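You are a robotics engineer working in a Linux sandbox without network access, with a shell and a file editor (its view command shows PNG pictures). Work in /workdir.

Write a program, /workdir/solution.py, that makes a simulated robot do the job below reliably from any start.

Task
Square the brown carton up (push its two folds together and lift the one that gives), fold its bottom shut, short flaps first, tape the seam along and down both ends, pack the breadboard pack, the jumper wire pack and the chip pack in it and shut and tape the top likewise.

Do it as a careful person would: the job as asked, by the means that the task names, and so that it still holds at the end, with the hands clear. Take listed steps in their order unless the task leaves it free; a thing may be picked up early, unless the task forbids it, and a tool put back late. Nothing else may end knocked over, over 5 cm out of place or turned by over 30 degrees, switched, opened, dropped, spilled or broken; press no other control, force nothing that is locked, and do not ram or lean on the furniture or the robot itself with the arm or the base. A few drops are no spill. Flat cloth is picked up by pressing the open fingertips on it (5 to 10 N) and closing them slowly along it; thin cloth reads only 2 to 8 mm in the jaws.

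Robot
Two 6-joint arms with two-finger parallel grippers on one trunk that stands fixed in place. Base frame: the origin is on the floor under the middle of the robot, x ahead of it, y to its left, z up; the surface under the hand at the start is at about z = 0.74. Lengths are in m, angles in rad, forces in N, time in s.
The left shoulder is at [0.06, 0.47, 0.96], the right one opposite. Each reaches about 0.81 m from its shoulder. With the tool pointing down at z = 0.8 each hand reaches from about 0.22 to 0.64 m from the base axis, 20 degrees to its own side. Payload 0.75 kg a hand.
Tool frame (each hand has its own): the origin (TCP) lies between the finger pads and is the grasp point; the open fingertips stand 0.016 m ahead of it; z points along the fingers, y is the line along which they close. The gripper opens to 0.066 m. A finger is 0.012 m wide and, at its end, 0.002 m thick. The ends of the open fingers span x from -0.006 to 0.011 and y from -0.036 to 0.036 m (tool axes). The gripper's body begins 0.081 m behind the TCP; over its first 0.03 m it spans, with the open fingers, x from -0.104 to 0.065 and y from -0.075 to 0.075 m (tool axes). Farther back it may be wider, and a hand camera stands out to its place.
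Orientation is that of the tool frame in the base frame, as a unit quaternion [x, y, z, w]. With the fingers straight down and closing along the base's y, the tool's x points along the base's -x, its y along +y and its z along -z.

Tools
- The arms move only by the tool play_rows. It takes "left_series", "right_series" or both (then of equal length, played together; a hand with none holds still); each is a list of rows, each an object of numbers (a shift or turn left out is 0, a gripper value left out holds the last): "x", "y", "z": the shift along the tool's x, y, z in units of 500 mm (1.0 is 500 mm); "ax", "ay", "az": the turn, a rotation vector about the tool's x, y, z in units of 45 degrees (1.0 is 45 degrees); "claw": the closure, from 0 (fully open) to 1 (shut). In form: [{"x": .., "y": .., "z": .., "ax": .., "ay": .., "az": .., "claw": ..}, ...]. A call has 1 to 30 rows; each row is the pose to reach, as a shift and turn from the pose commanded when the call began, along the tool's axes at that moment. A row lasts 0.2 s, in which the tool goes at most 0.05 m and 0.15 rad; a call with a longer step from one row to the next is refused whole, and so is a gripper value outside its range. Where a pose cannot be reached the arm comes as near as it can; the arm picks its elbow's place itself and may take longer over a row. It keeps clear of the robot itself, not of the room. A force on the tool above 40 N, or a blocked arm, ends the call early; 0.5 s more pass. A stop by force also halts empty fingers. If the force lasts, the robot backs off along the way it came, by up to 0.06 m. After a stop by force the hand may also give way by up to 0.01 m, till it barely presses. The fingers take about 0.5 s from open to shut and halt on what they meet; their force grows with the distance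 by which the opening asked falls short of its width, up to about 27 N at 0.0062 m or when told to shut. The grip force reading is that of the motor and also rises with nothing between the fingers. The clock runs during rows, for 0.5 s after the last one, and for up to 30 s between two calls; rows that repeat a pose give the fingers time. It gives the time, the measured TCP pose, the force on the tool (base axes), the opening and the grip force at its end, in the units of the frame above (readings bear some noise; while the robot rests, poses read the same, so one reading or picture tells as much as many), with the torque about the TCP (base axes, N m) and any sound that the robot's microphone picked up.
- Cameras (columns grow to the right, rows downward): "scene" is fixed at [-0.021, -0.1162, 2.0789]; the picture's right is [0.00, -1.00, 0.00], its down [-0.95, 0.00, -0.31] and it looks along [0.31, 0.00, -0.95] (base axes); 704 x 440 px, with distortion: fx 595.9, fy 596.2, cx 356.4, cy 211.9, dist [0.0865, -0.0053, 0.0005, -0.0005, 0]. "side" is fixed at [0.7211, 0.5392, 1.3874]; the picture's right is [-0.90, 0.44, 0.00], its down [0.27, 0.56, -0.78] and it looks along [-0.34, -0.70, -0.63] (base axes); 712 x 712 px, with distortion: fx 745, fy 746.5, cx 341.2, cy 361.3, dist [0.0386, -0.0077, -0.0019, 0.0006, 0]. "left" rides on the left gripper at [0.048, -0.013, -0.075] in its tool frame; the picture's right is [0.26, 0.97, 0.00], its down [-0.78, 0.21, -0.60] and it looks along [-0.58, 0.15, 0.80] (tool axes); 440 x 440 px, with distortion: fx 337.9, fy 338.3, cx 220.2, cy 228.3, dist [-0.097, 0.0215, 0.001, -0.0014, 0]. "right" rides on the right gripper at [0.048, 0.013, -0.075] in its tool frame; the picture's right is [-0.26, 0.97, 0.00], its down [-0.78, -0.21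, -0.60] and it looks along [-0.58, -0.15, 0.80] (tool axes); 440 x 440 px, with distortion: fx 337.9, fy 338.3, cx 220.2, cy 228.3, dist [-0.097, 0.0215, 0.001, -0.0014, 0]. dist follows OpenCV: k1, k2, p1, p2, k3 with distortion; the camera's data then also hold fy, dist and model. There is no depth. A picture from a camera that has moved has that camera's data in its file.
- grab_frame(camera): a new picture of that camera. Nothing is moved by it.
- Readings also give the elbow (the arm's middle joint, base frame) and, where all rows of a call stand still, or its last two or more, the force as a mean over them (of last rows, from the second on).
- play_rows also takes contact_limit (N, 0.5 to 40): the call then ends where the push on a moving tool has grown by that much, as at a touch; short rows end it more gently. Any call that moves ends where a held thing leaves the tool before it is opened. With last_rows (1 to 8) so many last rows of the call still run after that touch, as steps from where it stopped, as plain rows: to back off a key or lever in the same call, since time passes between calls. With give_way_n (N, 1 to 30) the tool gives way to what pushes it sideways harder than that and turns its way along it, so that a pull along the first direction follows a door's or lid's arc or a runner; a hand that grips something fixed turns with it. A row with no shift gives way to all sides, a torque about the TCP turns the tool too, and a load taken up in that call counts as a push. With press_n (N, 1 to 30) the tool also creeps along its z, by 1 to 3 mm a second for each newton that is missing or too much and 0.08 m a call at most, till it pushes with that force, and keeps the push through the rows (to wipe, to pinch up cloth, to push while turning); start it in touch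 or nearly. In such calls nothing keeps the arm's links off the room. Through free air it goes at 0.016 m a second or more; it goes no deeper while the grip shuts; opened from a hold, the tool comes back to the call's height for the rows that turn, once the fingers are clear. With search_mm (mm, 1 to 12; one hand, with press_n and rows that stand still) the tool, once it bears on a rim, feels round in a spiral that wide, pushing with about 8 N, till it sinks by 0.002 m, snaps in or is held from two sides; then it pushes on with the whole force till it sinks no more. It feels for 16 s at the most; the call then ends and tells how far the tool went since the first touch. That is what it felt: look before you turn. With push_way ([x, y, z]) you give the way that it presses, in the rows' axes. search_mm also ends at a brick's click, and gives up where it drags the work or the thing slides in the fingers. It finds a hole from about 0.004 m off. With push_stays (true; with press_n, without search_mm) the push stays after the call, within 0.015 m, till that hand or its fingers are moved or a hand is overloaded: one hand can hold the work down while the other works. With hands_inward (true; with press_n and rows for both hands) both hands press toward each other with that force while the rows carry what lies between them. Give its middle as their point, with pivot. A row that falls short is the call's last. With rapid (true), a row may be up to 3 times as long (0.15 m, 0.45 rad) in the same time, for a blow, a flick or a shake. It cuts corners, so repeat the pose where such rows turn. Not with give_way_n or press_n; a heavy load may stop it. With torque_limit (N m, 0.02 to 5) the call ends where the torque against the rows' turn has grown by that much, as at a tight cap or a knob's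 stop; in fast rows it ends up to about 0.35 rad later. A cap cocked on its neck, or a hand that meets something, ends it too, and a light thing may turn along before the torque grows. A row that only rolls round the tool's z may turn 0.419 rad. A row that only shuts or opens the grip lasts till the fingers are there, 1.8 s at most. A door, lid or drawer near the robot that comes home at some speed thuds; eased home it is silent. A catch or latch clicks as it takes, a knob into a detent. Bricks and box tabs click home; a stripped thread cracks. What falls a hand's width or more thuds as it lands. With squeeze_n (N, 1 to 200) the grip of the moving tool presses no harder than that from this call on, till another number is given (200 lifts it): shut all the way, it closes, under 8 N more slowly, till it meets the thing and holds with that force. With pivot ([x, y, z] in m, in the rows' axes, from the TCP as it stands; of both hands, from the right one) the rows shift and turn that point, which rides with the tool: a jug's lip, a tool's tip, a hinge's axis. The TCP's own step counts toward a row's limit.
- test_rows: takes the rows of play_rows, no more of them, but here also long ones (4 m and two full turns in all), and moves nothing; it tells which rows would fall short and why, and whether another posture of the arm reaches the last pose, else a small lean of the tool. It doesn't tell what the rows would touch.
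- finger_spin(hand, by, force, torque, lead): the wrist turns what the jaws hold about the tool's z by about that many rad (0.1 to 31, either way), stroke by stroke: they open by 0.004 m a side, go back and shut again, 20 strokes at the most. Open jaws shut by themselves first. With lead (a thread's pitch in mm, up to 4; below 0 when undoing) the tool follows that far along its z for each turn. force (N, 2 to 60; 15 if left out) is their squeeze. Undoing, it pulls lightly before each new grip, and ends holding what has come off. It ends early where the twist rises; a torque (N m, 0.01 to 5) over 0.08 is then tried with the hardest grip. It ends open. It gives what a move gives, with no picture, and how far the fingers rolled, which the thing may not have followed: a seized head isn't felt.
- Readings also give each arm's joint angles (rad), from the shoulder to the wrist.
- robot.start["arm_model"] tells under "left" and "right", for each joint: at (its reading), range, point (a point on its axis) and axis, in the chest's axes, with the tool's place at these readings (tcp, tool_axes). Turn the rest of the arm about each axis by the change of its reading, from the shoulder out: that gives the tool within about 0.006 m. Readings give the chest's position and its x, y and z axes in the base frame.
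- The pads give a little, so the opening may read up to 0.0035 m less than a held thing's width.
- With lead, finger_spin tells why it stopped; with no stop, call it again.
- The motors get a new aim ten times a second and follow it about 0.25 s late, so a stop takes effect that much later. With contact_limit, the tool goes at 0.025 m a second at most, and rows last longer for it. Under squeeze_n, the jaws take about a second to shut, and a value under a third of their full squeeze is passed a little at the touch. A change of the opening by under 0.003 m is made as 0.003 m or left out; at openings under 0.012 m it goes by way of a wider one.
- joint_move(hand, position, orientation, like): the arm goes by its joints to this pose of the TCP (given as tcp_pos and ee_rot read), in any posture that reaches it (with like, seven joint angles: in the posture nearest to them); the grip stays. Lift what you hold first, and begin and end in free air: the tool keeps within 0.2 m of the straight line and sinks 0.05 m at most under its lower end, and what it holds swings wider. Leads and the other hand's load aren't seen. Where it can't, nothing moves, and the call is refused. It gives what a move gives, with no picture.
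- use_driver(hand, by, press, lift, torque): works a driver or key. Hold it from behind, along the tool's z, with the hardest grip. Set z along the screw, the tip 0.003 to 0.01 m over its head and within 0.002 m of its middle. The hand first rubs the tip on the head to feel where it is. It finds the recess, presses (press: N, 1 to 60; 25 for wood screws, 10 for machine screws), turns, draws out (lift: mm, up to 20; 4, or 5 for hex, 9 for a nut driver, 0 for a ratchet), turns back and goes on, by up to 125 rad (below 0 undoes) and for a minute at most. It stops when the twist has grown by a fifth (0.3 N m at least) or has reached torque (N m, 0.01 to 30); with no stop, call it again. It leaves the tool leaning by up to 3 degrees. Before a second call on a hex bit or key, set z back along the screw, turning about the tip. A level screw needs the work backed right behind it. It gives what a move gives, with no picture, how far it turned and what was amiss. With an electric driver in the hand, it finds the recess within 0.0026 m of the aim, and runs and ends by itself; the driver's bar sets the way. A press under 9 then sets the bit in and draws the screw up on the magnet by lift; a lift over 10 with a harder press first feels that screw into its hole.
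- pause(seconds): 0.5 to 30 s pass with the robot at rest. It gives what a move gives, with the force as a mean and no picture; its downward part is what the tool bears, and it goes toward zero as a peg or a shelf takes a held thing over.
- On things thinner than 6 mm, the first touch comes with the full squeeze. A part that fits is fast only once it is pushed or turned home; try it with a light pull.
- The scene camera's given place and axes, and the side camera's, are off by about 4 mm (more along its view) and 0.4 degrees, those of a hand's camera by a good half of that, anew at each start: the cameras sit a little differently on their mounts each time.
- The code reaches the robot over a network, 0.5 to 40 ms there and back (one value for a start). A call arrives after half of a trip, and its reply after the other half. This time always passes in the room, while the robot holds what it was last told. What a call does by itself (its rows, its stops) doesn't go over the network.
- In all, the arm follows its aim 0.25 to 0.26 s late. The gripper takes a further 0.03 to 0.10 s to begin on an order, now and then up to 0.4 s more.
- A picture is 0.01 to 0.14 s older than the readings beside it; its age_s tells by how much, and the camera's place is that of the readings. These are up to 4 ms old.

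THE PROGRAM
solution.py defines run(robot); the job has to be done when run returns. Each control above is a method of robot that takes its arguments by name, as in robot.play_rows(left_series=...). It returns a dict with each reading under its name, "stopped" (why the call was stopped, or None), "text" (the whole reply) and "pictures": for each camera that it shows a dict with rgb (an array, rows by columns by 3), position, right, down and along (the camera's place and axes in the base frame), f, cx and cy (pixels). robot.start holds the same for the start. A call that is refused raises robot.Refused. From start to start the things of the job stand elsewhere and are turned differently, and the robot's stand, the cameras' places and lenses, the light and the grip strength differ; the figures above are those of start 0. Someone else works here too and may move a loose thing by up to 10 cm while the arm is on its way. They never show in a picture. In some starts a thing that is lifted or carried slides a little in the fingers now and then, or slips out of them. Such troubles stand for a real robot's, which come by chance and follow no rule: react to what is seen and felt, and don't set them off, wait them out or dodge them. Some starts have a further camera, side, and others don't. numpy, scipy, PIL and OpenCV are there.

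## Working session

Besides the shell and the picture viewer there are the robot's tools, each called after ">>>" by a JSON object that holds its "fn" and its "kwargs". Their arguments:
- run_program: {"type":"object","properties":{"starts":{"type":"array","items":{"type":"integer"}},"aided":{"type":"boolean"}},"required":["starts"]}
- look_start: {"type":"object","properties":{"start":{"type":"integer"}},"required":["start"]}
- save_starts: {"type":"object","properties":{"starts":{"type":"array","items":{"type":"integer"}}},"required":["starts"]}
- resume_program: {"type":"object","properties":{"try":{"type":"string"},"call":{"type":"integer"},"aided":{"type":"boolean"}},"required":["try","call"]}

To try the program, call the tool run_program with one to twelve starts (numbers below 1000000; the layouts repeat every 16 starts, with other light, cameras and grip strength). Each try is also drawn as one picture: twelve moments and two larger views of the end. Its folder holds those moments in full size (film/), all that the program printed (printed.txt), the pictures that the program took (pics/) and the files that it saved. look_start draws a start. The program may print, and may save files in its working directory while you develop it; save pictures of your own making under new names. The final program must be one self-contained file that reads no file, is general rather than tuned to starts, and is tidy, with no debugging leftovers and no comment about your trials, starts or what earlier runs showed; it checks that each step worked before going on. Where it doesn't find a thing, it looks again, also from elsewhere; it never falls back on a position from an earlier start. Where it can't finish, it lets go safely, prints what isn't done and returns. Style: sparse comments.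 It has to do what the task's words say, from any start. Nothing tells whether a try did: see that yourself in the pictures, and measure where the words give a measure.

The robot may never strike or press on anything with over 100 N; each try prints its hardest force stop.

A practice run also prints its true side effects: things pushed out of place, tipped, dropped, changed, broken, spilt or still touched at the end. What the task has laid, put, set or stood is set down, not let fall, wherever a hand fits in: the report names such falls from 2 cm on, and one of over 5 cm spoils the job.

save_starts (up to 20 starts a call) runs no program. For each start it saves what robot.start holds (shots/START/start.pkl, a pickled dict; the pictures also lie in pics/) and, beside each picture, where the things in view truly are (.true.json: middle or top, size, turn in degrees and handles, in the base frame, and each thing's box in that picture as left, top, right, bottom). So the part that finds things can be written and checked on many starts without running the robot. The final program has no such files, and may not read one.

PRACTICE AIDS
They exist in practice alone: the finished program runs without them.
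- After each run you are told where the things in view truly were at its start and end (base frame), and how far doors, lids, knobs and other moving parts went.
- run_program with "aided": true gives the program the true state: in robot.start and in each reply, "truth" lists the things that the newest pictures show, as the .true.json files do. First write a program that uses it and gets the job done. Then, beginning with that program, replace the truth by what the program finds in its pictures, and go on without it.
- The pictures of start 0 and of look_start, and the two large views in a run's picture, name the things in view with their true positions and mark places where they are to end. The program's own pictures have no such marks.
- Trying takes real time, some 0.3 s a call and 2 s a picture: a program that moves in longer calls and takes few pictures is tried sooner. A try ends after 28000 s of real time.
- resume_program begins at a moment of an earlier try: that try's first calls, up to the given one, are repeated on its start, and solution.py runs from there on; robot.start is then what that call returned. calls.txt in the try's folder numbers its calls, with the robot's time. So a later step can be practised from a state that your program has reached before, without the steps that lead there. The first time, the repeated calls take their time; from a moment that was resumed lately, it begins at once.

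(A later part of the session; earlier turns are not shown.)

```bash
cd /workdir; mkdir -p v; python3 -c "
import cv2,numpy as np
ims=[cv2.imread(f'shots/{s}/pics/000_scene.png') for s in range(16)]
print([i.shape for i in ims])
ims=[cv2.resize(i,(704,440)) for i in ims]
for k in range(2):
    sub=ims[k*8:k*8+8]
    m=np.vstack([np.hstack(sub[i*2:i*2+2]) for i in range(4)])
    cv2.imwrite(f'v/m{k}.png',m)
"
```

```text
[(440, 704, 3), (440, 704, 3), (440, 704, 3), (440, 704, 3), (440, 704, 3), (440, 704, 3), (440, 704, 3), (440, 704, 3), (440, 704, 3), (440, 704, 3), (440, 704, 3), (440, 704, 3), (440, 704, 3), (440, 704, 3), (440, 704, 3), (440, 704, 3)]
```

View /workdir/v/m0.png

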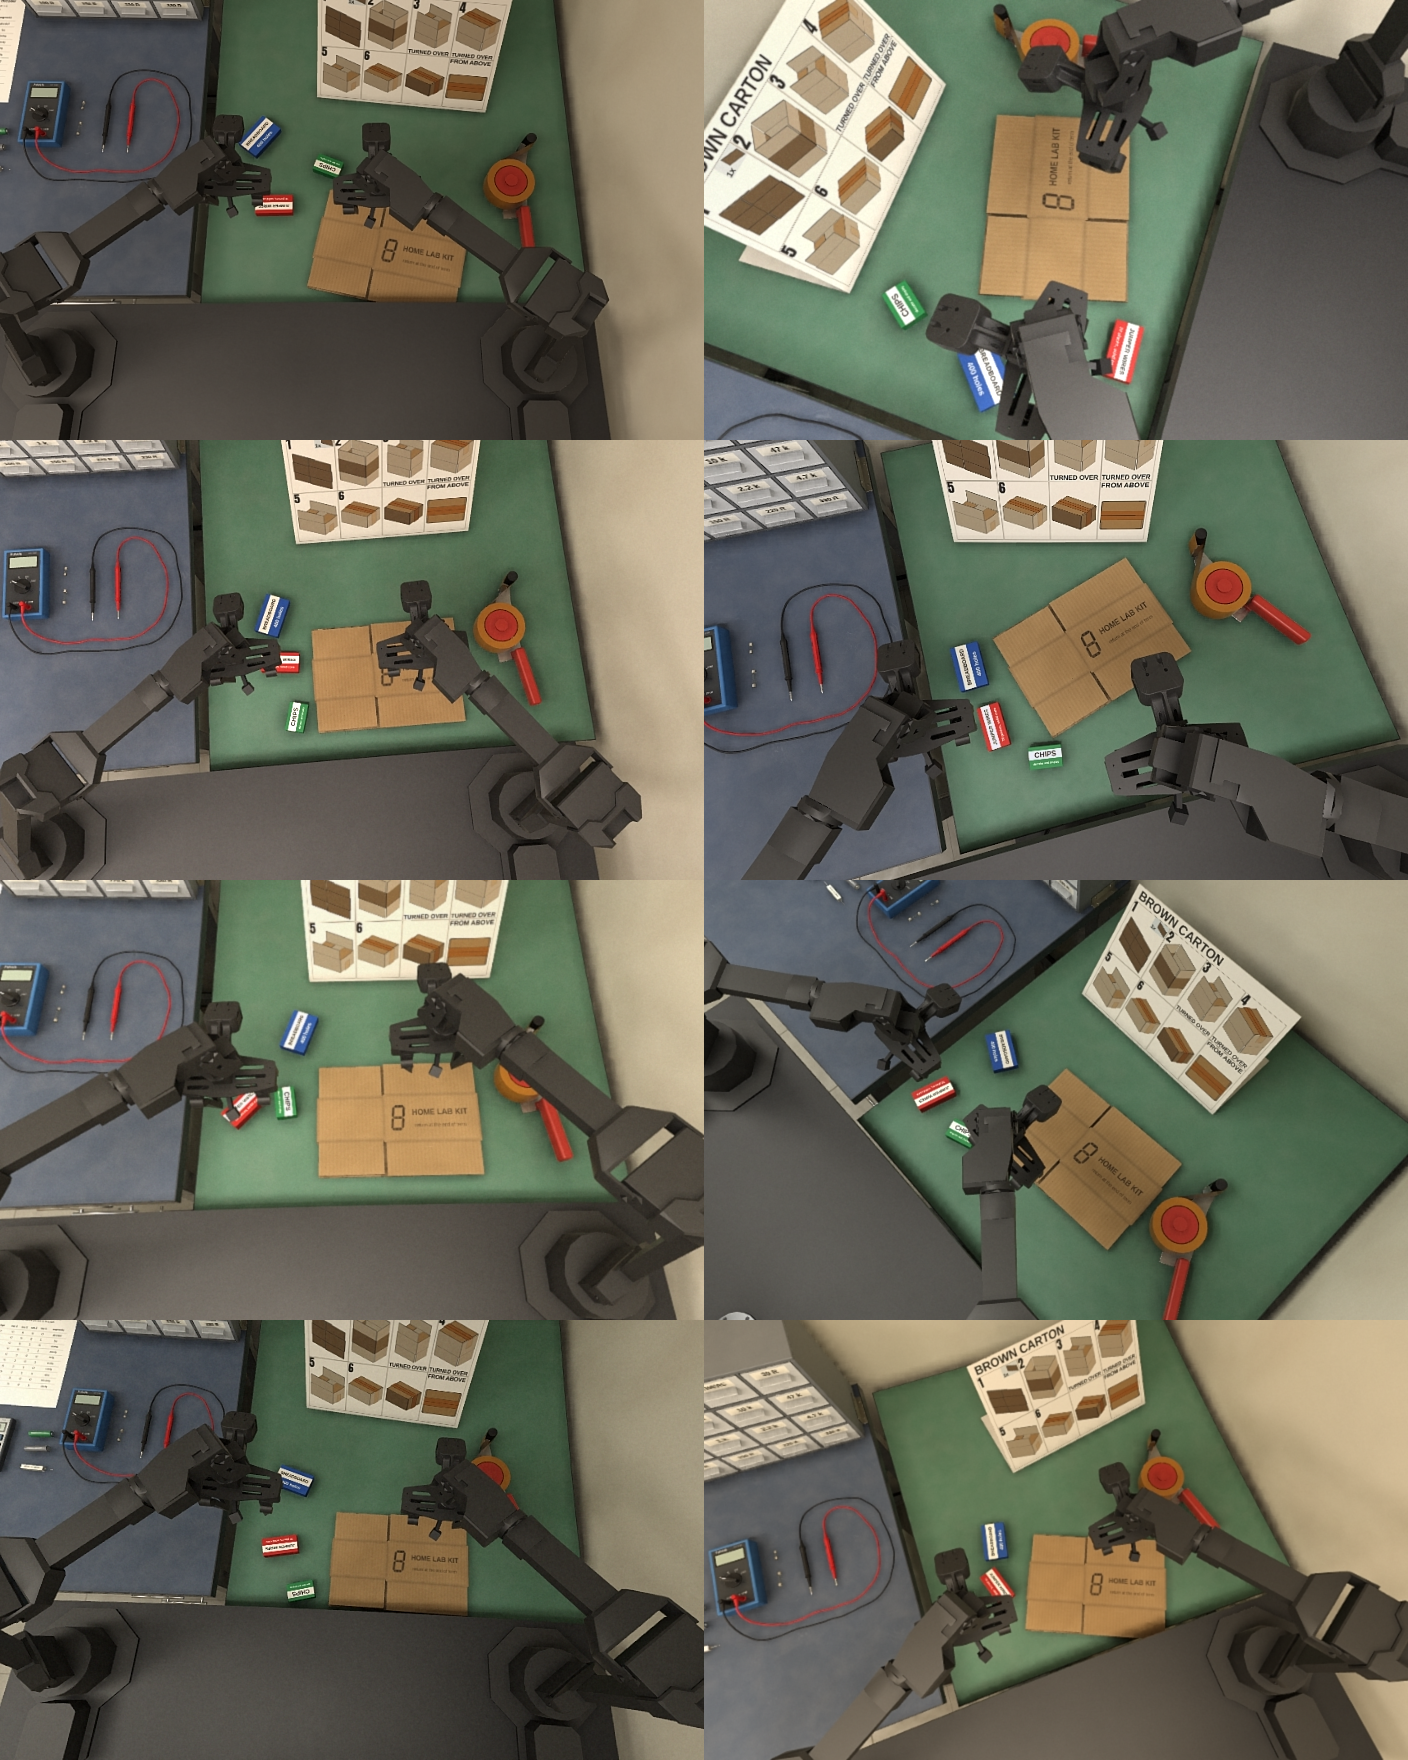

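View /workdir/v/m1.png

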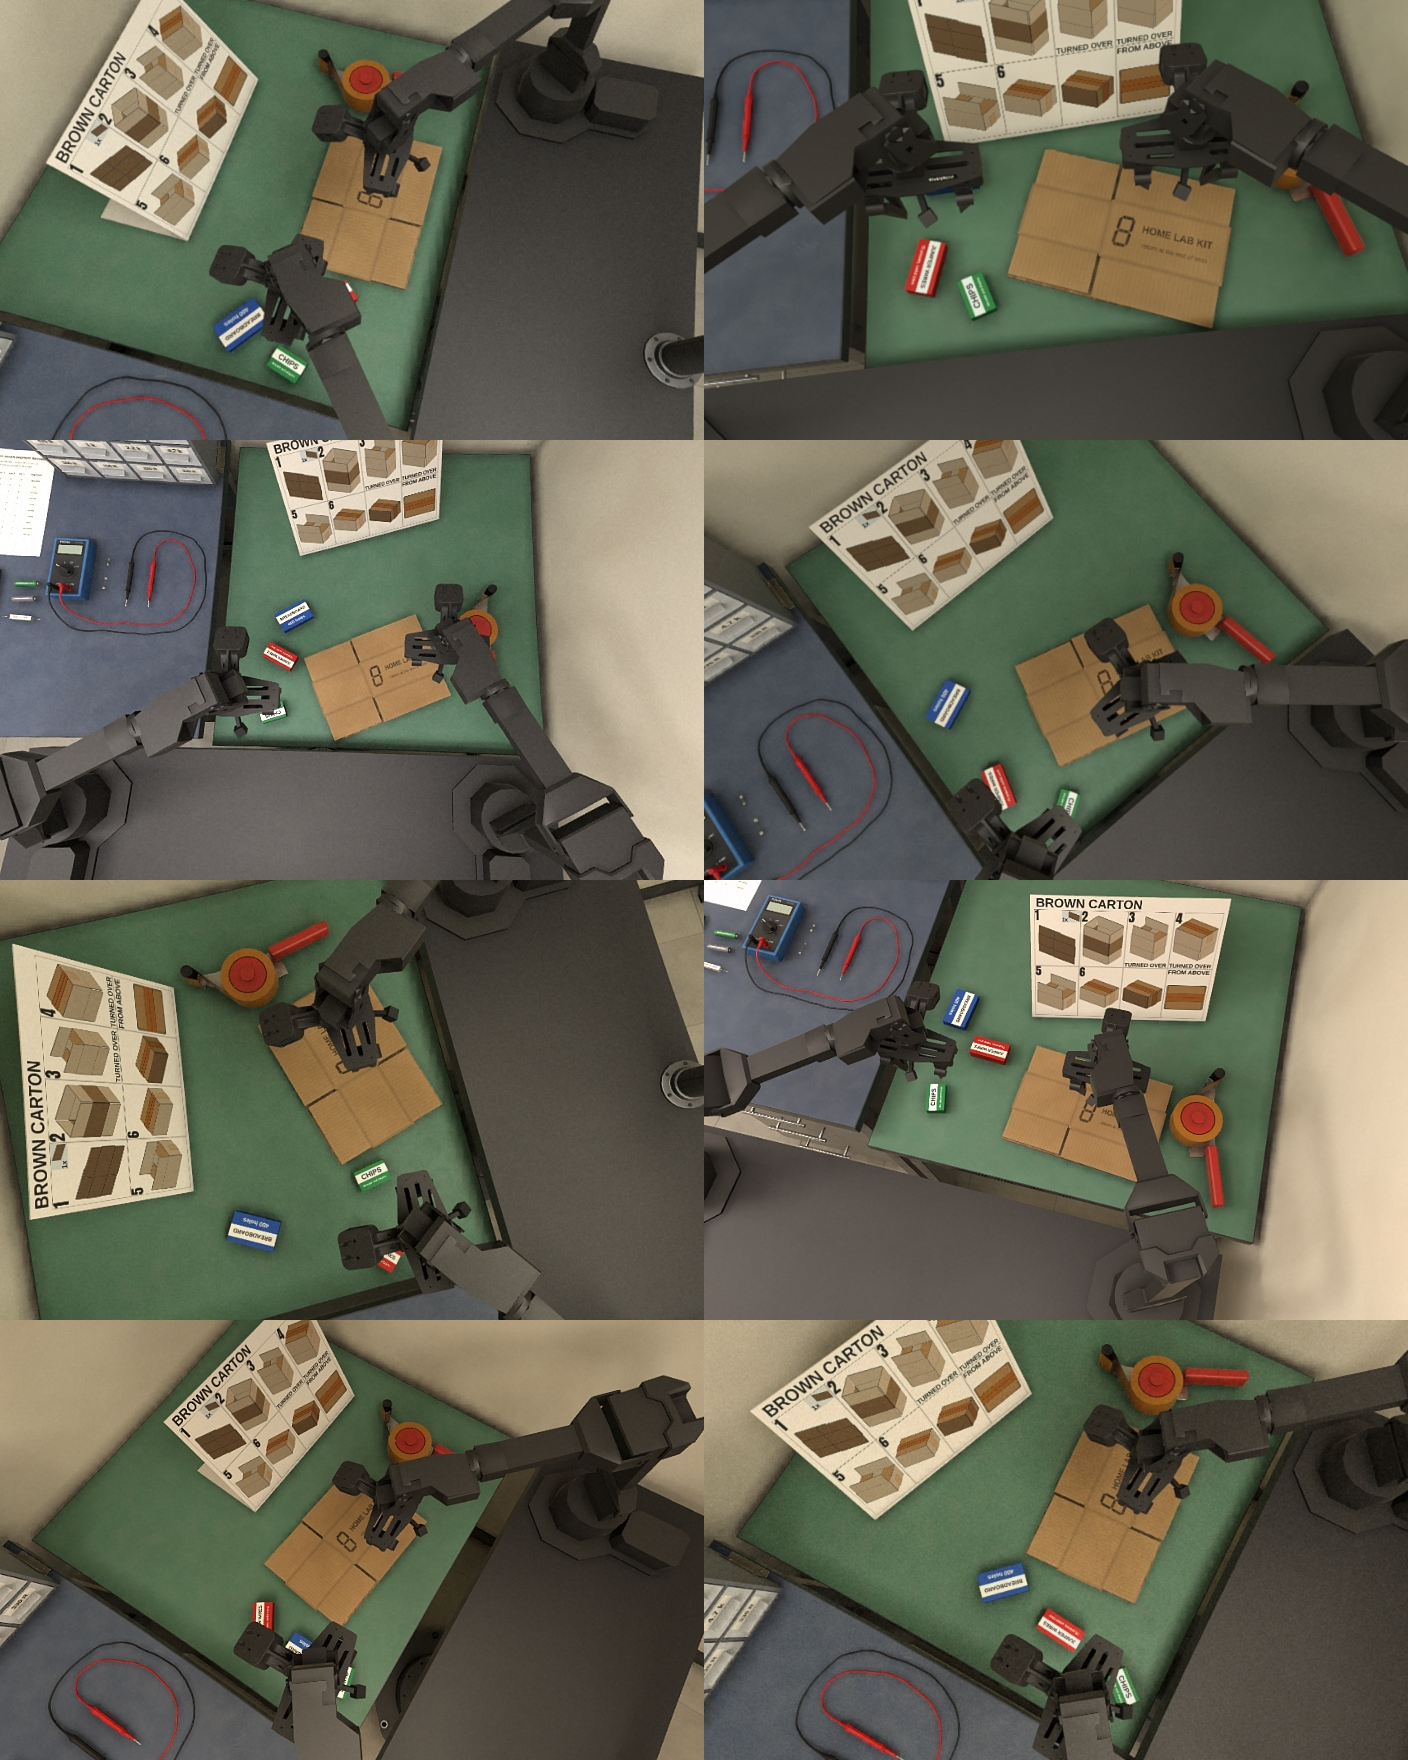

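```bash
cd /workdir; python3 -c "
import cv2,numpy as np,pickle
ims=[cv2.imread(f'shots/{s}/pics/000_side.png') for s in range(16)]
print([i.shape for i in ims])
ims=[cv2.resize(i,(400,400),interpolation=cv2.INTER_AREA) for i in ims]
m=np.vstack([np.hstack(ims[i*4:i*4+4]) for i in range(4)])
cv2.imwrite(f'v/m0.png',m)
a=cv2.imread('shots/12/pics/000_scene.png')[50:350,0:200]
a=cv2.rotate(a,cv2.ROTATE_90_CLOCKWISE)
cv2.imwrite('v/a.png',cv2.resize(a,None,fx=4,fy=4,interpolation=cv2.INTER_CUBIC))
for s in range(16):
    d=pickle.load(open(f'shots/{s}/start.pkl','rb'));print(s,d['pictures']['side']['position'],d['pictures']['side']['f'])
"
```

```text
[(712, 712, 3), (712, 712, 3), (712, 712, 3), (712, 712, 3), (712, 712, 3), (712, 712, 3), (712, 712, 3), (712, 712, 3), (712, 712, 3), (712, 712, 3), (712, 712, 3), (712, 712, 3), (712, 712, 3), (712, 712, 3), (712, 712, 3), (712, 712, 3)]
0 [0.7211 0.5392 1.3874] 745.0
1 [ 0.9454 -0.0431  1.5325] 762.0
2 [-0.4071  0.7498  1.9824] 980.2
3 [0.5735 0.6311 1.2949] 659.1
4 [0.8078 0.2142 1.6329] 797.2
5 [0.6154 0.4362 1.5243] 775.3
6 [0.696  0.4592 1.4608] 742.0
7 [0.877  0.2638 1.5766] 679.0
8 [-0.7411  1.1273  2.2918] 980.2
9 [-0.1066  0.5435  1.7581] 980.2
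10 [-0.2139  0.4494  1.7809] 980.2
11 [ 0.9244 -0.323   1.5678] 661.9
12 [0.2974 0.6692 1.3593] 977.9
13 [0.6929 0.2954 1.5881] 829.8
14 [0.0341 1.1086 1.8274] 980.2
15 [0.5876 0.7598 1.7004] 980.2
```

View /workdir/v/m0.png

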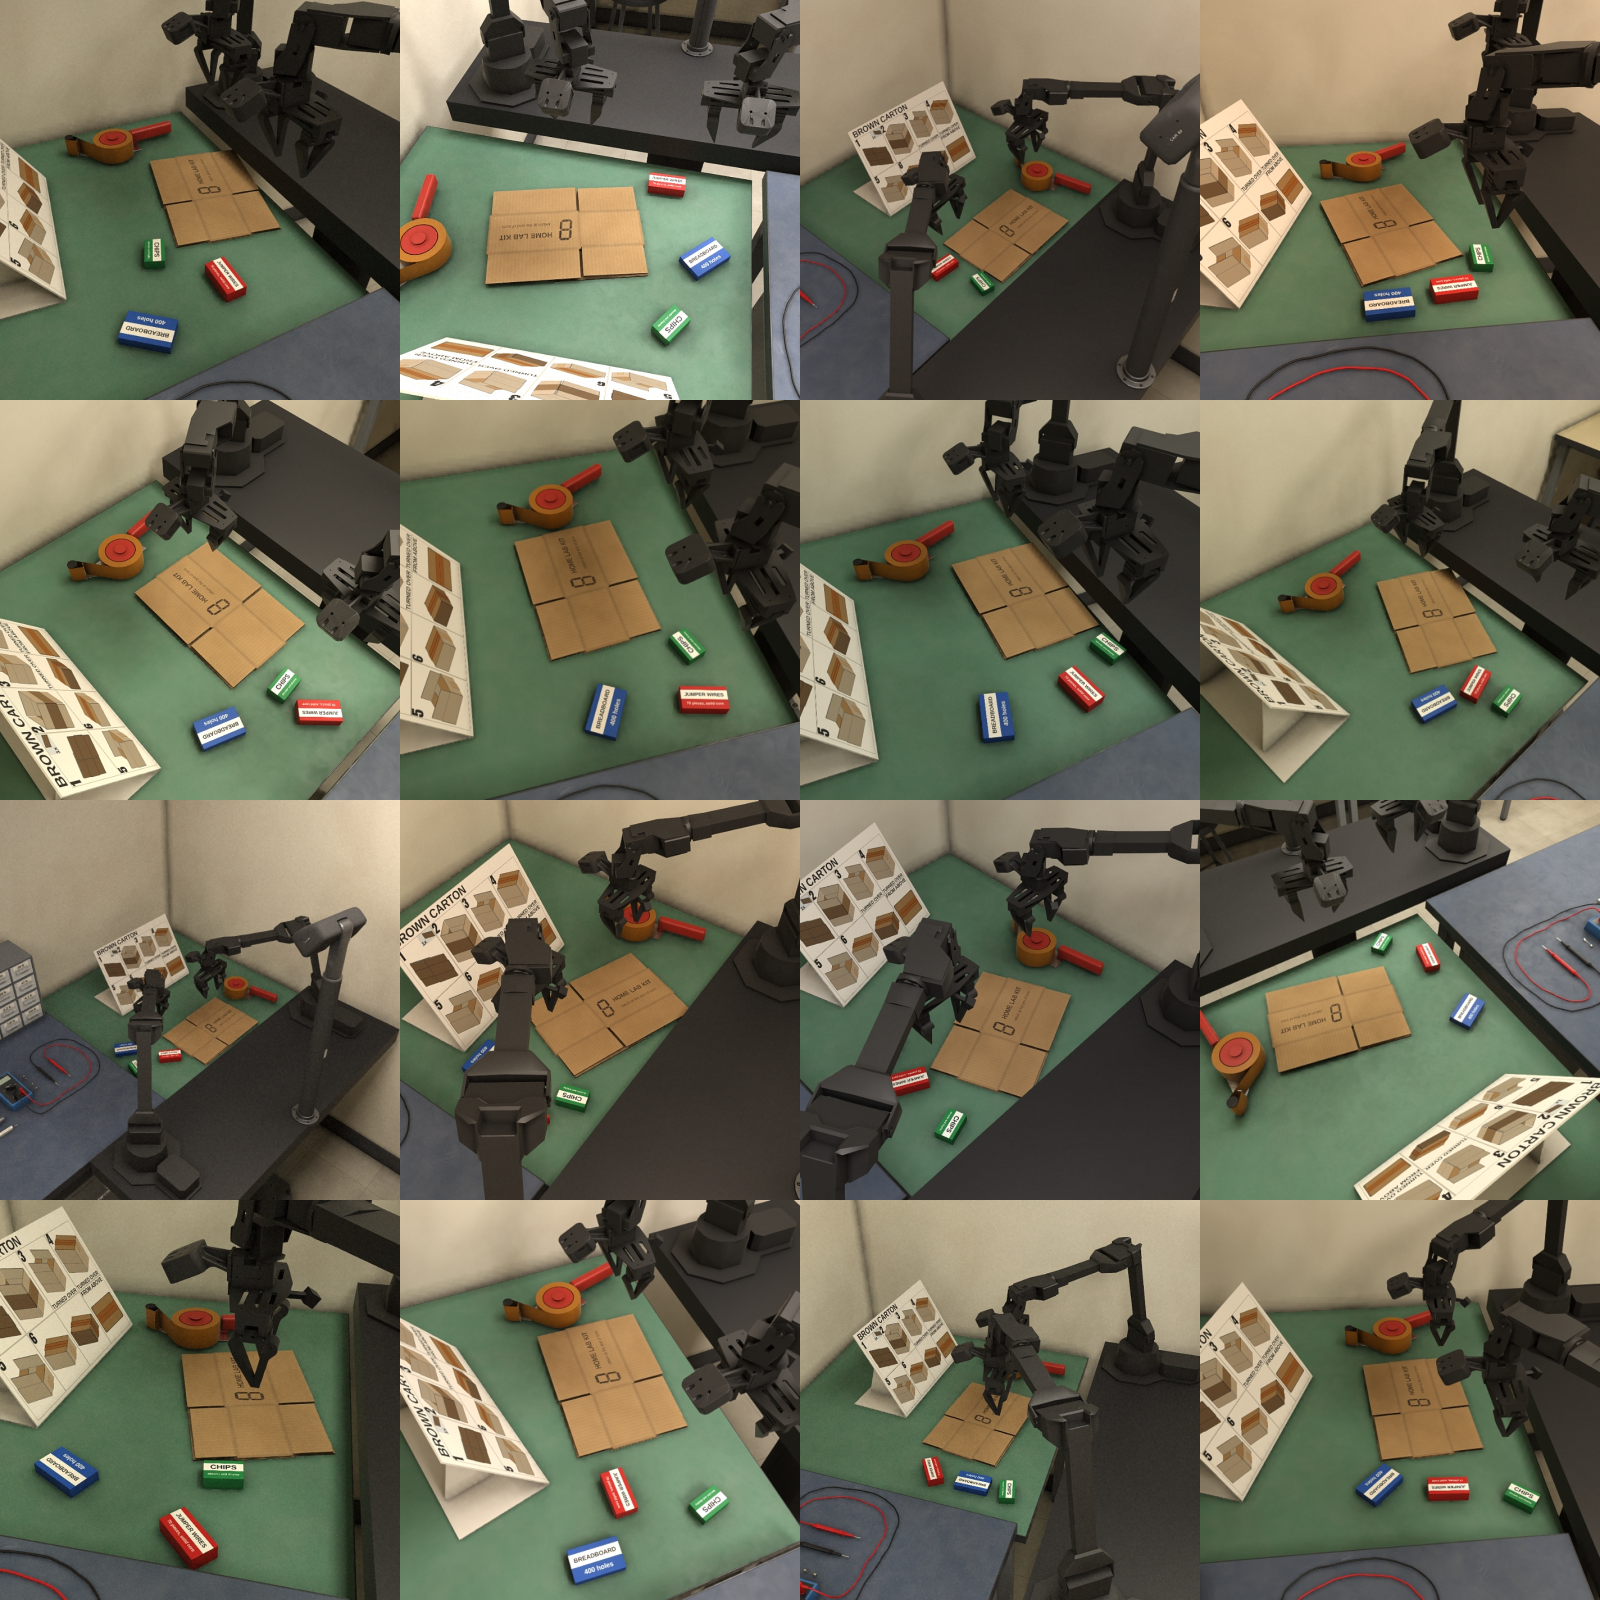

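View /workdir/v/a.png

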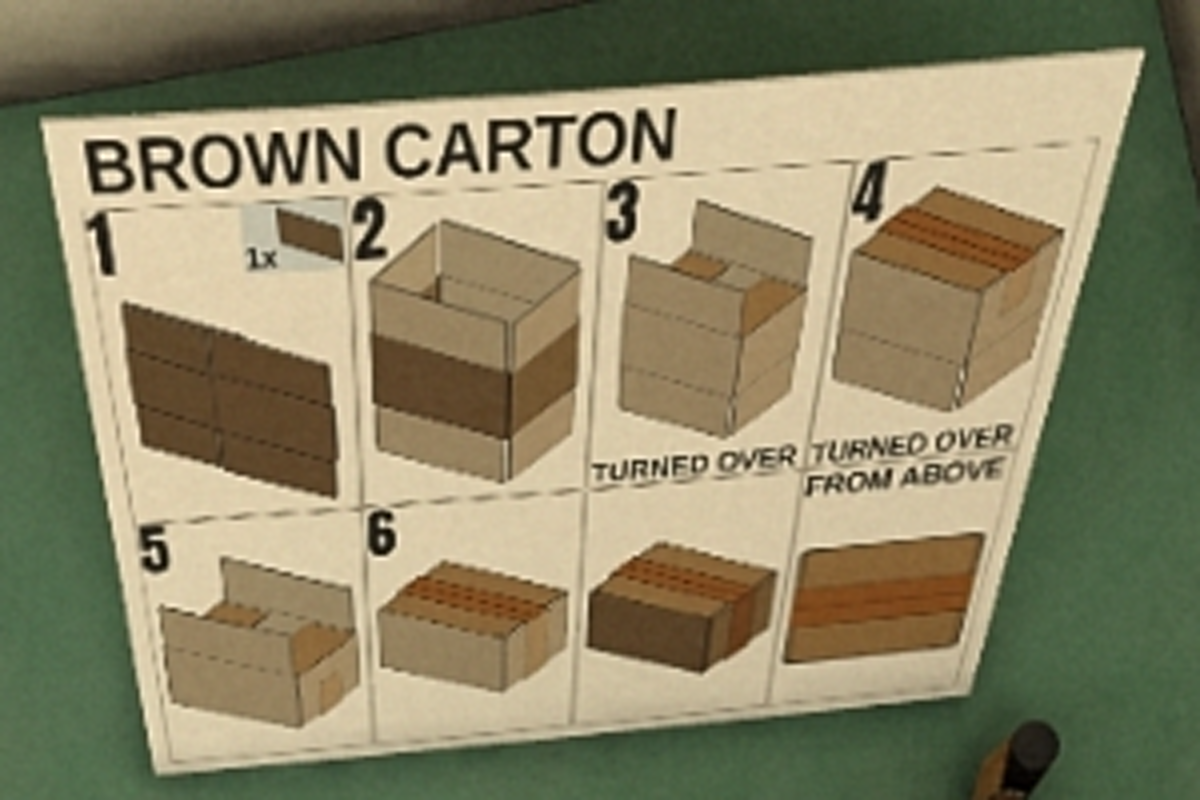

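```bash
cd /workdir; mkdir -p dev; cat > dev/base.py <<'EOF'
import math, time
import numpy as np
import cv2
from scipy.spatial.transform import Rotation as Rot

np.set_printoptions(precision=4, suppress=True, linewidth=150)
TABLE = 0.74
HANDS = ("left", "right")
def V(*a): return np.array(a, float)
def unit(v):
    v = np.asarray(v, float); return v / np.linalg.norm(v)
def rv(v): return Rot.from_rotvec(v).as_matrix()
def rlog(R): return Rot.from_matrix(R).as_rotvec()
def Rx(d): return rv(V(math.radians(d), 0, 0))
def Ry(d): return rv(V(0, math.radians(d), 0))
def Rz(d): return rv(V(0, 0, math.radians(d)))
DOWN = np.diag([-1.0, 1.0, -1.0])
def frame(z, y):
    z = unit(z); y = unit(y - z * np.dot(y, z))
    return np.column_stack([np.cross(y, z), y, z])

class Arms:
    def __init__(self, robot):
        self.robot = robot
        self.last = robot.start
        self.cmd = {h: self.pose(h) for h in HANDS}
    def pose(self, h):
        return np.array(self.last[h + "_tcp_pos"]), Rot.from_quat(self.last[h + "_ee_rot"]).as_matrix()
    def force(self, h): return np.array(self.last[h + "_contact_force"])
    def play(self, paths, **kw):
        """paths: hand -> list of (p, R, claw), one for each row"""
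        n = max(len(v) for v in paths.values())
        for i in range(0, n, 30):
            args = {}
            for h, path in paths.items():
                p0, R0 = self.cmd[h]
                rows = []
                for k in range(i, min(i + 30, n)):
                    p, R, c = path[min(k, len(path) - 1)]
                    d = R0.T @ (p - p0) / 0.5
                    a = rlog(R0.T @ R) / (math.pi / 4)
                    row = dict(zip(("x", "y", "z", "ax", "ay", "az"), map(float, [*d, *a])))
                    if c is not None: row["claw"] = float(c)
                    rows.append(row)
                args[h + "_series"] = rows
                self.cmd[h] = (p.copy(), R.copy())
            self.last = self.robot.play_rows(**args, **kw)
            if self.last["stopped"]:
                print("STOP", self.last["stopped"])
                for h in paths: self.cmd[h] = self.pose(h)
                return False
        return True
    def go(self, step=0.04, turn=0.12, hold=0, left=None, right=None, **kw):
        """left/right: list of waypoints (p, R, claw) (None: keep), both hands in step"""
        ways = {h: w if isinstance(w, list) else [w] for h, w in (("left", left), ("right", right)) if w is not None}
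        cur = {h: self.cmd[h] for h in ways}
        paths = {h: [] for h in ways}
        for k in range(max(len(w) for w in ways.values())):
            seg = {}; n = 1
            for h, w in ways.items():
                t = tuple(w[min(k, len(w) - 1)]) + (None, None)
                p = cur[h][0] if t[0] is None else np.asarray(t[0], float)
                R = cur[h][1] if t[1] is None else t[1]
                a = rlog(cur[h][1].T @ R)
                seg[h] = (p, R, a, t[2])
                n = max(n, math.ceil(np.linalg.norm(p - cur[h][0]) / step), math.ceil(np.linalg.norm(a) / turn))
            for h, (p, R, a, c) in seg.items():
                for j in range(1, n + 1):
                    paths[h].append((cur[h][0] + (p - cur[h][0]) * j / n, cur[h][1] @ rv(a * j / n), c))
                cur[h] = (p, R)
        for h in paths: paths[h] += [paths[h][-1]] * hold
        return self.play(paths, **kw)
    def show(self, tag=""):
        s = f"[{tag}] t={self.last['time_s']:.1f}"
        for h in HANDS:
            p, R = self.pose(h)
            s += f"\n   {h[0]} p={p} err={(p - self.cmd[h][0]) * 1000} rot={np.degrees(rlog(R @ self.cmd[h][1].T)).round(1)} F={self.force(h)} w={self.last[h + '_width']}"
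        print(s)
    def snap(self, cam):
        r = self.robot.grab_frame(camera=cam)
        self.shot = r
        return r["pictures"][cam]
EOF
cat > dev/e1.py <<'EOF'
def run(robot):
    import os
    print(os.getcwd(), os.listdir('.'), os.path.exists('/workdir/dev'))
    A = Arms(robot)
    print([m for m in dir(robot) if not m.startswith('_')])
    t0=time.time()
    A.go(left=(V(0.25,0.35,1.05),DOWN), right=(V(0.36,-0.48,0.93),DOWN))
    print(A.last['text']); print(list(A.last), list(A.last.get('pictures',{})), time.time()-t0)
    A.show()
    A.snap('right'); print(A.shot['text'], list(A.shot))
    A.go(right=(V(0.47,-0.48,0.86),DOWN)); A.show(); A.snap('right')
    A.go(right=(V(0.52,-0.49,0.84),Ry(35)@DOWN)); A.show(); A.snap('right')
    A.go(right=[(V(0.50,-0.42,0.9),Rz(-90)@DOWN),(V(0.50,-0.41,0.80),Rz(-90)@Ry(-15)@DOWN)]); A.show(); A.snap('right')
    A.go(right=(V(0.42,-0.39,0.80),Rz(-90)@Ry(-15)@DOWN)); A.show(); A.snap('right')
    A.go(right=[(V(0.42,-0.39,0.9),Rz(-90)@DOWN),(V(0.50,-0.53,0.9),Rz(60)@DOWN),(V(0.50,-0.55,0.83),Rz(60)@DOWN)]); A.show(); A.snap('right')
    A.go(right=[(V(0.45,-0.5,0.95),DOWN)]); A.show(); A.snap('scene'); A.snap('side')
    print(time.time()-t0)
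EOF
cat > mk <<'EOF'
#!/bin/bash
cd /workdir; cat "$@" > solution.py
EOF
chmod +x mk; ./mk dev/base.py dev/e1.py
```

```text
(no output)
```

>>> {"fn": "run_program", "kwargs": {"starts": [4], "aided": true}}

```text
start 4: the program ran to its end; ended at 18 s after 15 calls; force stops 0; side effects: none; picture: runs/002_start4/film.png
truly, at the start (base frame, m): brown carton middle [0.365, -0.11, 0.742], turned -90.0 degrees; breadboard pack middle [0.568, 0.031, 0.75], turned -20.0 degrees; brown carton inside top [0.32, -0.11, 0.813], turned -90.0 degrees; jumper wire pack middle [0.395, 0.143, 0.753], turned -43.0 degrees; chip pack middle [0.402, 0.057, 0.752], turned -173.0 degrees; brown carton back wall middle [0.365, -0.25, 0.751], turned to 178.0 degrees (shut 90.0, open 0.0); brown carton back top flap middle [0.451, -0.25, 0.751], turned to 0.0 degrees (shut 90.0, open 0.0); brown carton back bottom flap middle [0.279, -0.25, 0.751], turned to 0.0 degrees (shut 90.0, open 0.0); brown carton front top flap middle [0.451, -0.11, 0.742], turned to 0.0 degrees (shut 90.0, open 0.0); brown carton left wall middle [0.365, -0.08, 0.748], turned to 2.0 degrees (shut 90.0, open 0.0); brown carton left top flap middle [0.447, -0.08, 0.748], turned to 0.0 degrees (shut 90.0, open 0.0); brown carton front bottom flap middle [0.279, -0.11, 0.742], turned to 0.0 degrees (shut 90.0, open 0.0); brown carton left bottom flap middle [0.283, -0.08, 0.748], turned to 0.0 degrees (shut 90.0, open 0.0); red tape gun middle [0.414, -0.461, 0.769], turned 10.0 degrees; red meter lead middle [0.57, 0.408, 0.806]; black meter lead middle [0.577, 0.406, 0.806]
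truly, at the end (base frame, m): brown carton middle [0.365, -0.11, 0.742], turned -90.0 degrees; breadboard pack middle [0.568, 0.031, 0.75], turned -20.0 degrees; brown carton inside top [0.32, -0.11, 0.813], turned -90.0 degrees; jumper wire pack middle [0.395, 0.143, 0.753], turned -43.0 degrees; chip pack middle [0.402, 0.057, 0.752], turned -173.0 degrees; red tape gun middle [0.382, -0.468, 0.769], turned 44.0 degrees; brown carton right top flap middle [0.447, -0.28, 0.744], turned to -0.0 degrees (shut 90.0, open 0.0); brown carton back top flap middle [0.451, -0.25, 0.751], turned to 0.0 degrees (shut 90.0, open 0.0); brown carton back wall middle [0.365, -0.25, 0.751], turned to 178.0 degrees (shut 90.0, open 0.0); brown carton back bottom flap middle [0.279, -0.25, 0.751], turned to 0.0 degrees (shut 90.0, open 0.0); red meter lead middle [0.57, 0.408, 0.806]; black meter lead middle [0.577, 0.406, 0.806]; brown carton front top flap middle [0.451, -0.11, 0.742], turned to 0.0 degrees (shut 90.0, open 0.0); red meter probe middle [0.596, 0.41, 0.806], turned -90.0 degrees; red meter lead plug middle [0.557, 0.587, 0.84], turned -90.0 degrees
truly, parts that move: brown carton back wall turns from 90 (shut) to 0 (open) degrees: 178 at the start, 178 to 178 on the way, 178 at the end; brown carton back top flap turns from 90 (shut) to 0 (open) degrees: 0 at the start, 0 to 0 on the way, 0 at the end; brown carton back bottom flap turns from 90 (shut) to 0 (open) degrees: 0 at the start, 0 to 0 on the way, 0 at the end; brown carton front top flap turns from 90 (shut) to 0 (open) degrees: 0 at the start, 0 to 0 on the way, 0 at the end; brown carton left wall turns from 90 (shut) to 0 (open) degrees: 2 at the start, 2 to 2 on the way, 2 at the end; brown carton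 left top flap turns from 90 (shut) to 0 (open) degrees: 0 at the start, 0 to 0 on the way, 0 at the end; brown carton front bottom flap turns from 90 (shut) to 0 (open) degrees: 0 at the start, 0 to 0 on the way, 0 at the end; brown carton left bottom flap turns from 90 (shut) to 0 (open) degrees: 0 at the start, 0 to 0 on the way, 0 at the end
[0.001, 1.0, 0.004, -0.006]
right_contact_force: [2.4, -0.5, -0.1]
right_torque: [-0.04, 0.04, 0.0]
right_width: 0.066
right_grip_force: 0.0
right_joint angles: [-0.035, -0.079, 0.0, 2.122, 0.009, 1.11, -0.037]
right_elbow: [0.0961, -0.471, 1.264]
left joints allow a turn about the tool's z of: [3.491, -2.443]
right joints allow a turn about the tool's z of: [2.967, -2.967]
chest position: [0.0001, -0.0002, 0.96]
chest axes: [[1.0, 0.0, 0.0], [0.0, 1.0, 0.0], [0.0, 0.0, 1.0]]
['stopped', 'text', 'time_s', 'left_tcp_pos', 'left_ee_rot', 'left_contact_force', 'left_torque', 'left_width', 'left_grip_force', 'left_joint angles', 'left_elbow', 'right_tcp_pos', 'right_ee_rot', 'right_contact_force', 'right_torque', 'right_width', 'right_grip_force', 'right_joint angles', 'right_elbow', "left joints allow a turn about the tool's z of", "right joints allow a turn about the tool's z of", 'chest position', 'chest axes', 'truth', 'pictures'] [] 1.151010513305664
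[] t=2.0
   l p=[0.2509 0.3491 1.0504] err=[ 0.9 -0.9  0.4] rot=[-0.6 -0.3 -0.1] F=[ 0.3 -1.   0. ] w=0.066
   r p=[ 0.3602 -0.4789  0.9274] err=[ 0.2  1.1 -2.6] rot=[ 0.5  0.7 -0.1] F=[ 2.4 -0.5 -0.1] w=0.066
taken ['stopped', 'text', 'taken', 'truth', 'pictures']
[] t=3.3
   l p=[0.2503 0.3493 1.05  ] err=[ 0.3 -0.7  0. ] rot=[-0.6 -0.2 -0.1] F=[ 1.4 -0.6  0.6] w=0.066
   r p=[ 0.465  -0.479   0.8608] err=[-5.   1.   0.8] rot=[ 0.5  0.5 -0.1] F=[-1.6 -0.2  0.2] w=0.066
[] t=5.0
   l p=[0.2501 0.3494 1.0499] err=[ 0.1 -0.6 -0.1] rot=[-0.5 -0.2 -0.1] F=[ 1.4 -1.5  0.1] w=0.066
   r p=[ 0.5199 -0.485   0.8393] err=[-0.1  5.  -0.7] rot=[ 0.7  0.1 -0.1] F=[-3.9  0.1  0.5] w=0.066
[] t=9.0
   l p=[0.2498 0.35   1.0498] err=[-0.2  0.  -0.2] rot=[-0.5 -0.1 -0.1] F=[ 1.7 -1.2 -0.6] w=0.066
   r p=[ 0.5006 -0.4     0.8068] err=[ 0.6 10.   6.8] rot=[ 0.9 -0.2  0.3] F=[-1.5  2.9  7.6] w=0.066
[] t=10.1
   l p=[0.2497 0.3501 1.0498] err=[-0.3  0.1 -0.2] rot=[-0.5 -0.1 -0.1] F=[ 1.9 -0.4  0.4] w=0.066
   r p=[ 0.4288 -0.3889  0.8062] err=[8.8 1.1 6.2] rot=[ 0.5 -0.7  0.5] F=[5.5 0.4 9.5] w=0.0656
[] t=16.1
   l p=[0.2494 0.3503 1.0497] err=[-0.6  0.3 -0.3] rot=[-0.5  0.  -0.1] F=[ 0.7 -1.1  0.1] w=0.066
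   r p=[ 0.5024 -0.5467  0.834 ] err=[2.4 3.3 4. ] rot=[ 0.6 -0.1  0. ] F=[0.7 0.8 1.2] w=0.066
[] t=18.4
   l p=[0.2494 0.3505 1.0496] err=[-0.6  0.5 -0.4] rot=[-0.5  0.  -0.1] F=[ 0.9 -1.1  1.4] w=0.066
   r p=[ 0.4514 -0.5012  0.9438] err=[ 1.4 -1.2 -6.2] rot=[0.7 0.7 0.1] F=[ 3.2 -0.1 -0.5] w=0.066
17.075600624084473
```

```bash
cd /workdir; ls -R runs/002_start4 | head -60; head -c 900 runs/002_start4/printed.txt; cat runs/002_start4/calls.txt | cut -c1-200 | head -5
cat > dev/mont.py <<'EOF'
import sys,glob,cv2,numpy as np
def mont(files,out,cols=3,w=440):
    ims=[]
    for f in files:
        i=cv2.imread(f) if isinstance(f,str) else f
        i=cv2.resize(i,(w,int(i.shape[0]*w/i.shape[1])),interpolation=cv2.INTER_AREA if i.shape[1]>w else cv2.INTER_CUBIC)
        if isinstance(f,str): cv2.putText(i,f.split('/')[-1][:-4],(3,12),0,0.45,(0,255,255),1)
        ims.append(i)
    rows=[]
    for k in range(0,len(ims),cols):
        r=ims[k:k+cols]; h=max(i.shape[0] for i in r)
        r=[np.pad(i,((0,h-i.shape[0]),(0,0),(0,0))) for i in r]+[np.zeros((h,w,3),np.uint8)]*(cols-len(r))
        rows.append(np.hstack(r))
    cv2.imwrite(out,np.vstack(rows))
if __name__=='__main__':
    mont(sys.argv[3:],'/workdir/v/m.png',int(sys.argv[1]),int(sys.argv[2]))
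EOF
python3 dev/mont.py 3 500 runs/002_start4/pics/*right.png
```

```text
runs/002_start4:
calls.txt
film
film.png
pics
printed.txt
solution.py

runs/002_start4/film:
00_0s.png
01_0s.png
02_5s.png
03_5s.png
04_10s.png
05_10s.png
06_16s.png
07_16s.png
08_18s.png
09_18s.png
10_18s.png
11_18s.png

runs/002_start4/pics:
000_left.json
000_left.png
000_right.json
000_right.png
000_scene.json
000_scene.png
000_side.json
000_side.png
002_right.json
002_right.png
004_right.json
004_right.png
007_right.json
007_right.png
009_right.json
009_right.png
012_right.json
012_right.png
015_right.json
015_right.png
017_scene.json
017_scene.png
018_side.json
018_side.png
/workdir/runs/002_start4 ['.link', 'solution.py', 'printed.txt', 'pics'] True
['Refused', 'start']
time_s: 2.0
left_tcp_pos: [0.2509, 0.3491, 1.0504]
left_ee_rot: [0.001, 1.0, -0.005, 0.003]
left_contact_force: [0.3, -1.0, 0.0]
left_torque: [-0.05, -0.06, 0.01]
left_width: 0.066
left_grip_force: 0.1
left_joint angles: [0.559, -0.447, 0.0, 2.039, 0.007, 1.541, 0.557]
left_elbow: [-0.0041, 0.51, 1.256]
right_tcp_pos: [0.3602, -0.4789, 0.9274]
right_ee_rot: [0.001, 1.0, 0.004, -0.006]
right_contact_force: [2.4, -0.5, -0.1]
right_torque: [-0.04, 0.04, 0.0]
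right_width: 0.066
right_grip_force: 0.0
right_joint angles: [-0.035, -0.079, 0.0, 2.122, 0.009, 1.11, -0.037]
right_elbow: [0.0961, -0.471, 1.264]
left joints allow a turn about the tool's z of: [3.491, -2.443]
right joints allow a turn about the tool's z of: [2.967, -2.967]
chest position: [0.0001, -0.0002, 0.96]
chest axes: [[1.0, 0.0, 1 2.0 s play_rows
2 2.0 s grab_frame
3 3.3 s play_rows
4 3.3 s grab_frame
5 5.0 s play_rows
```

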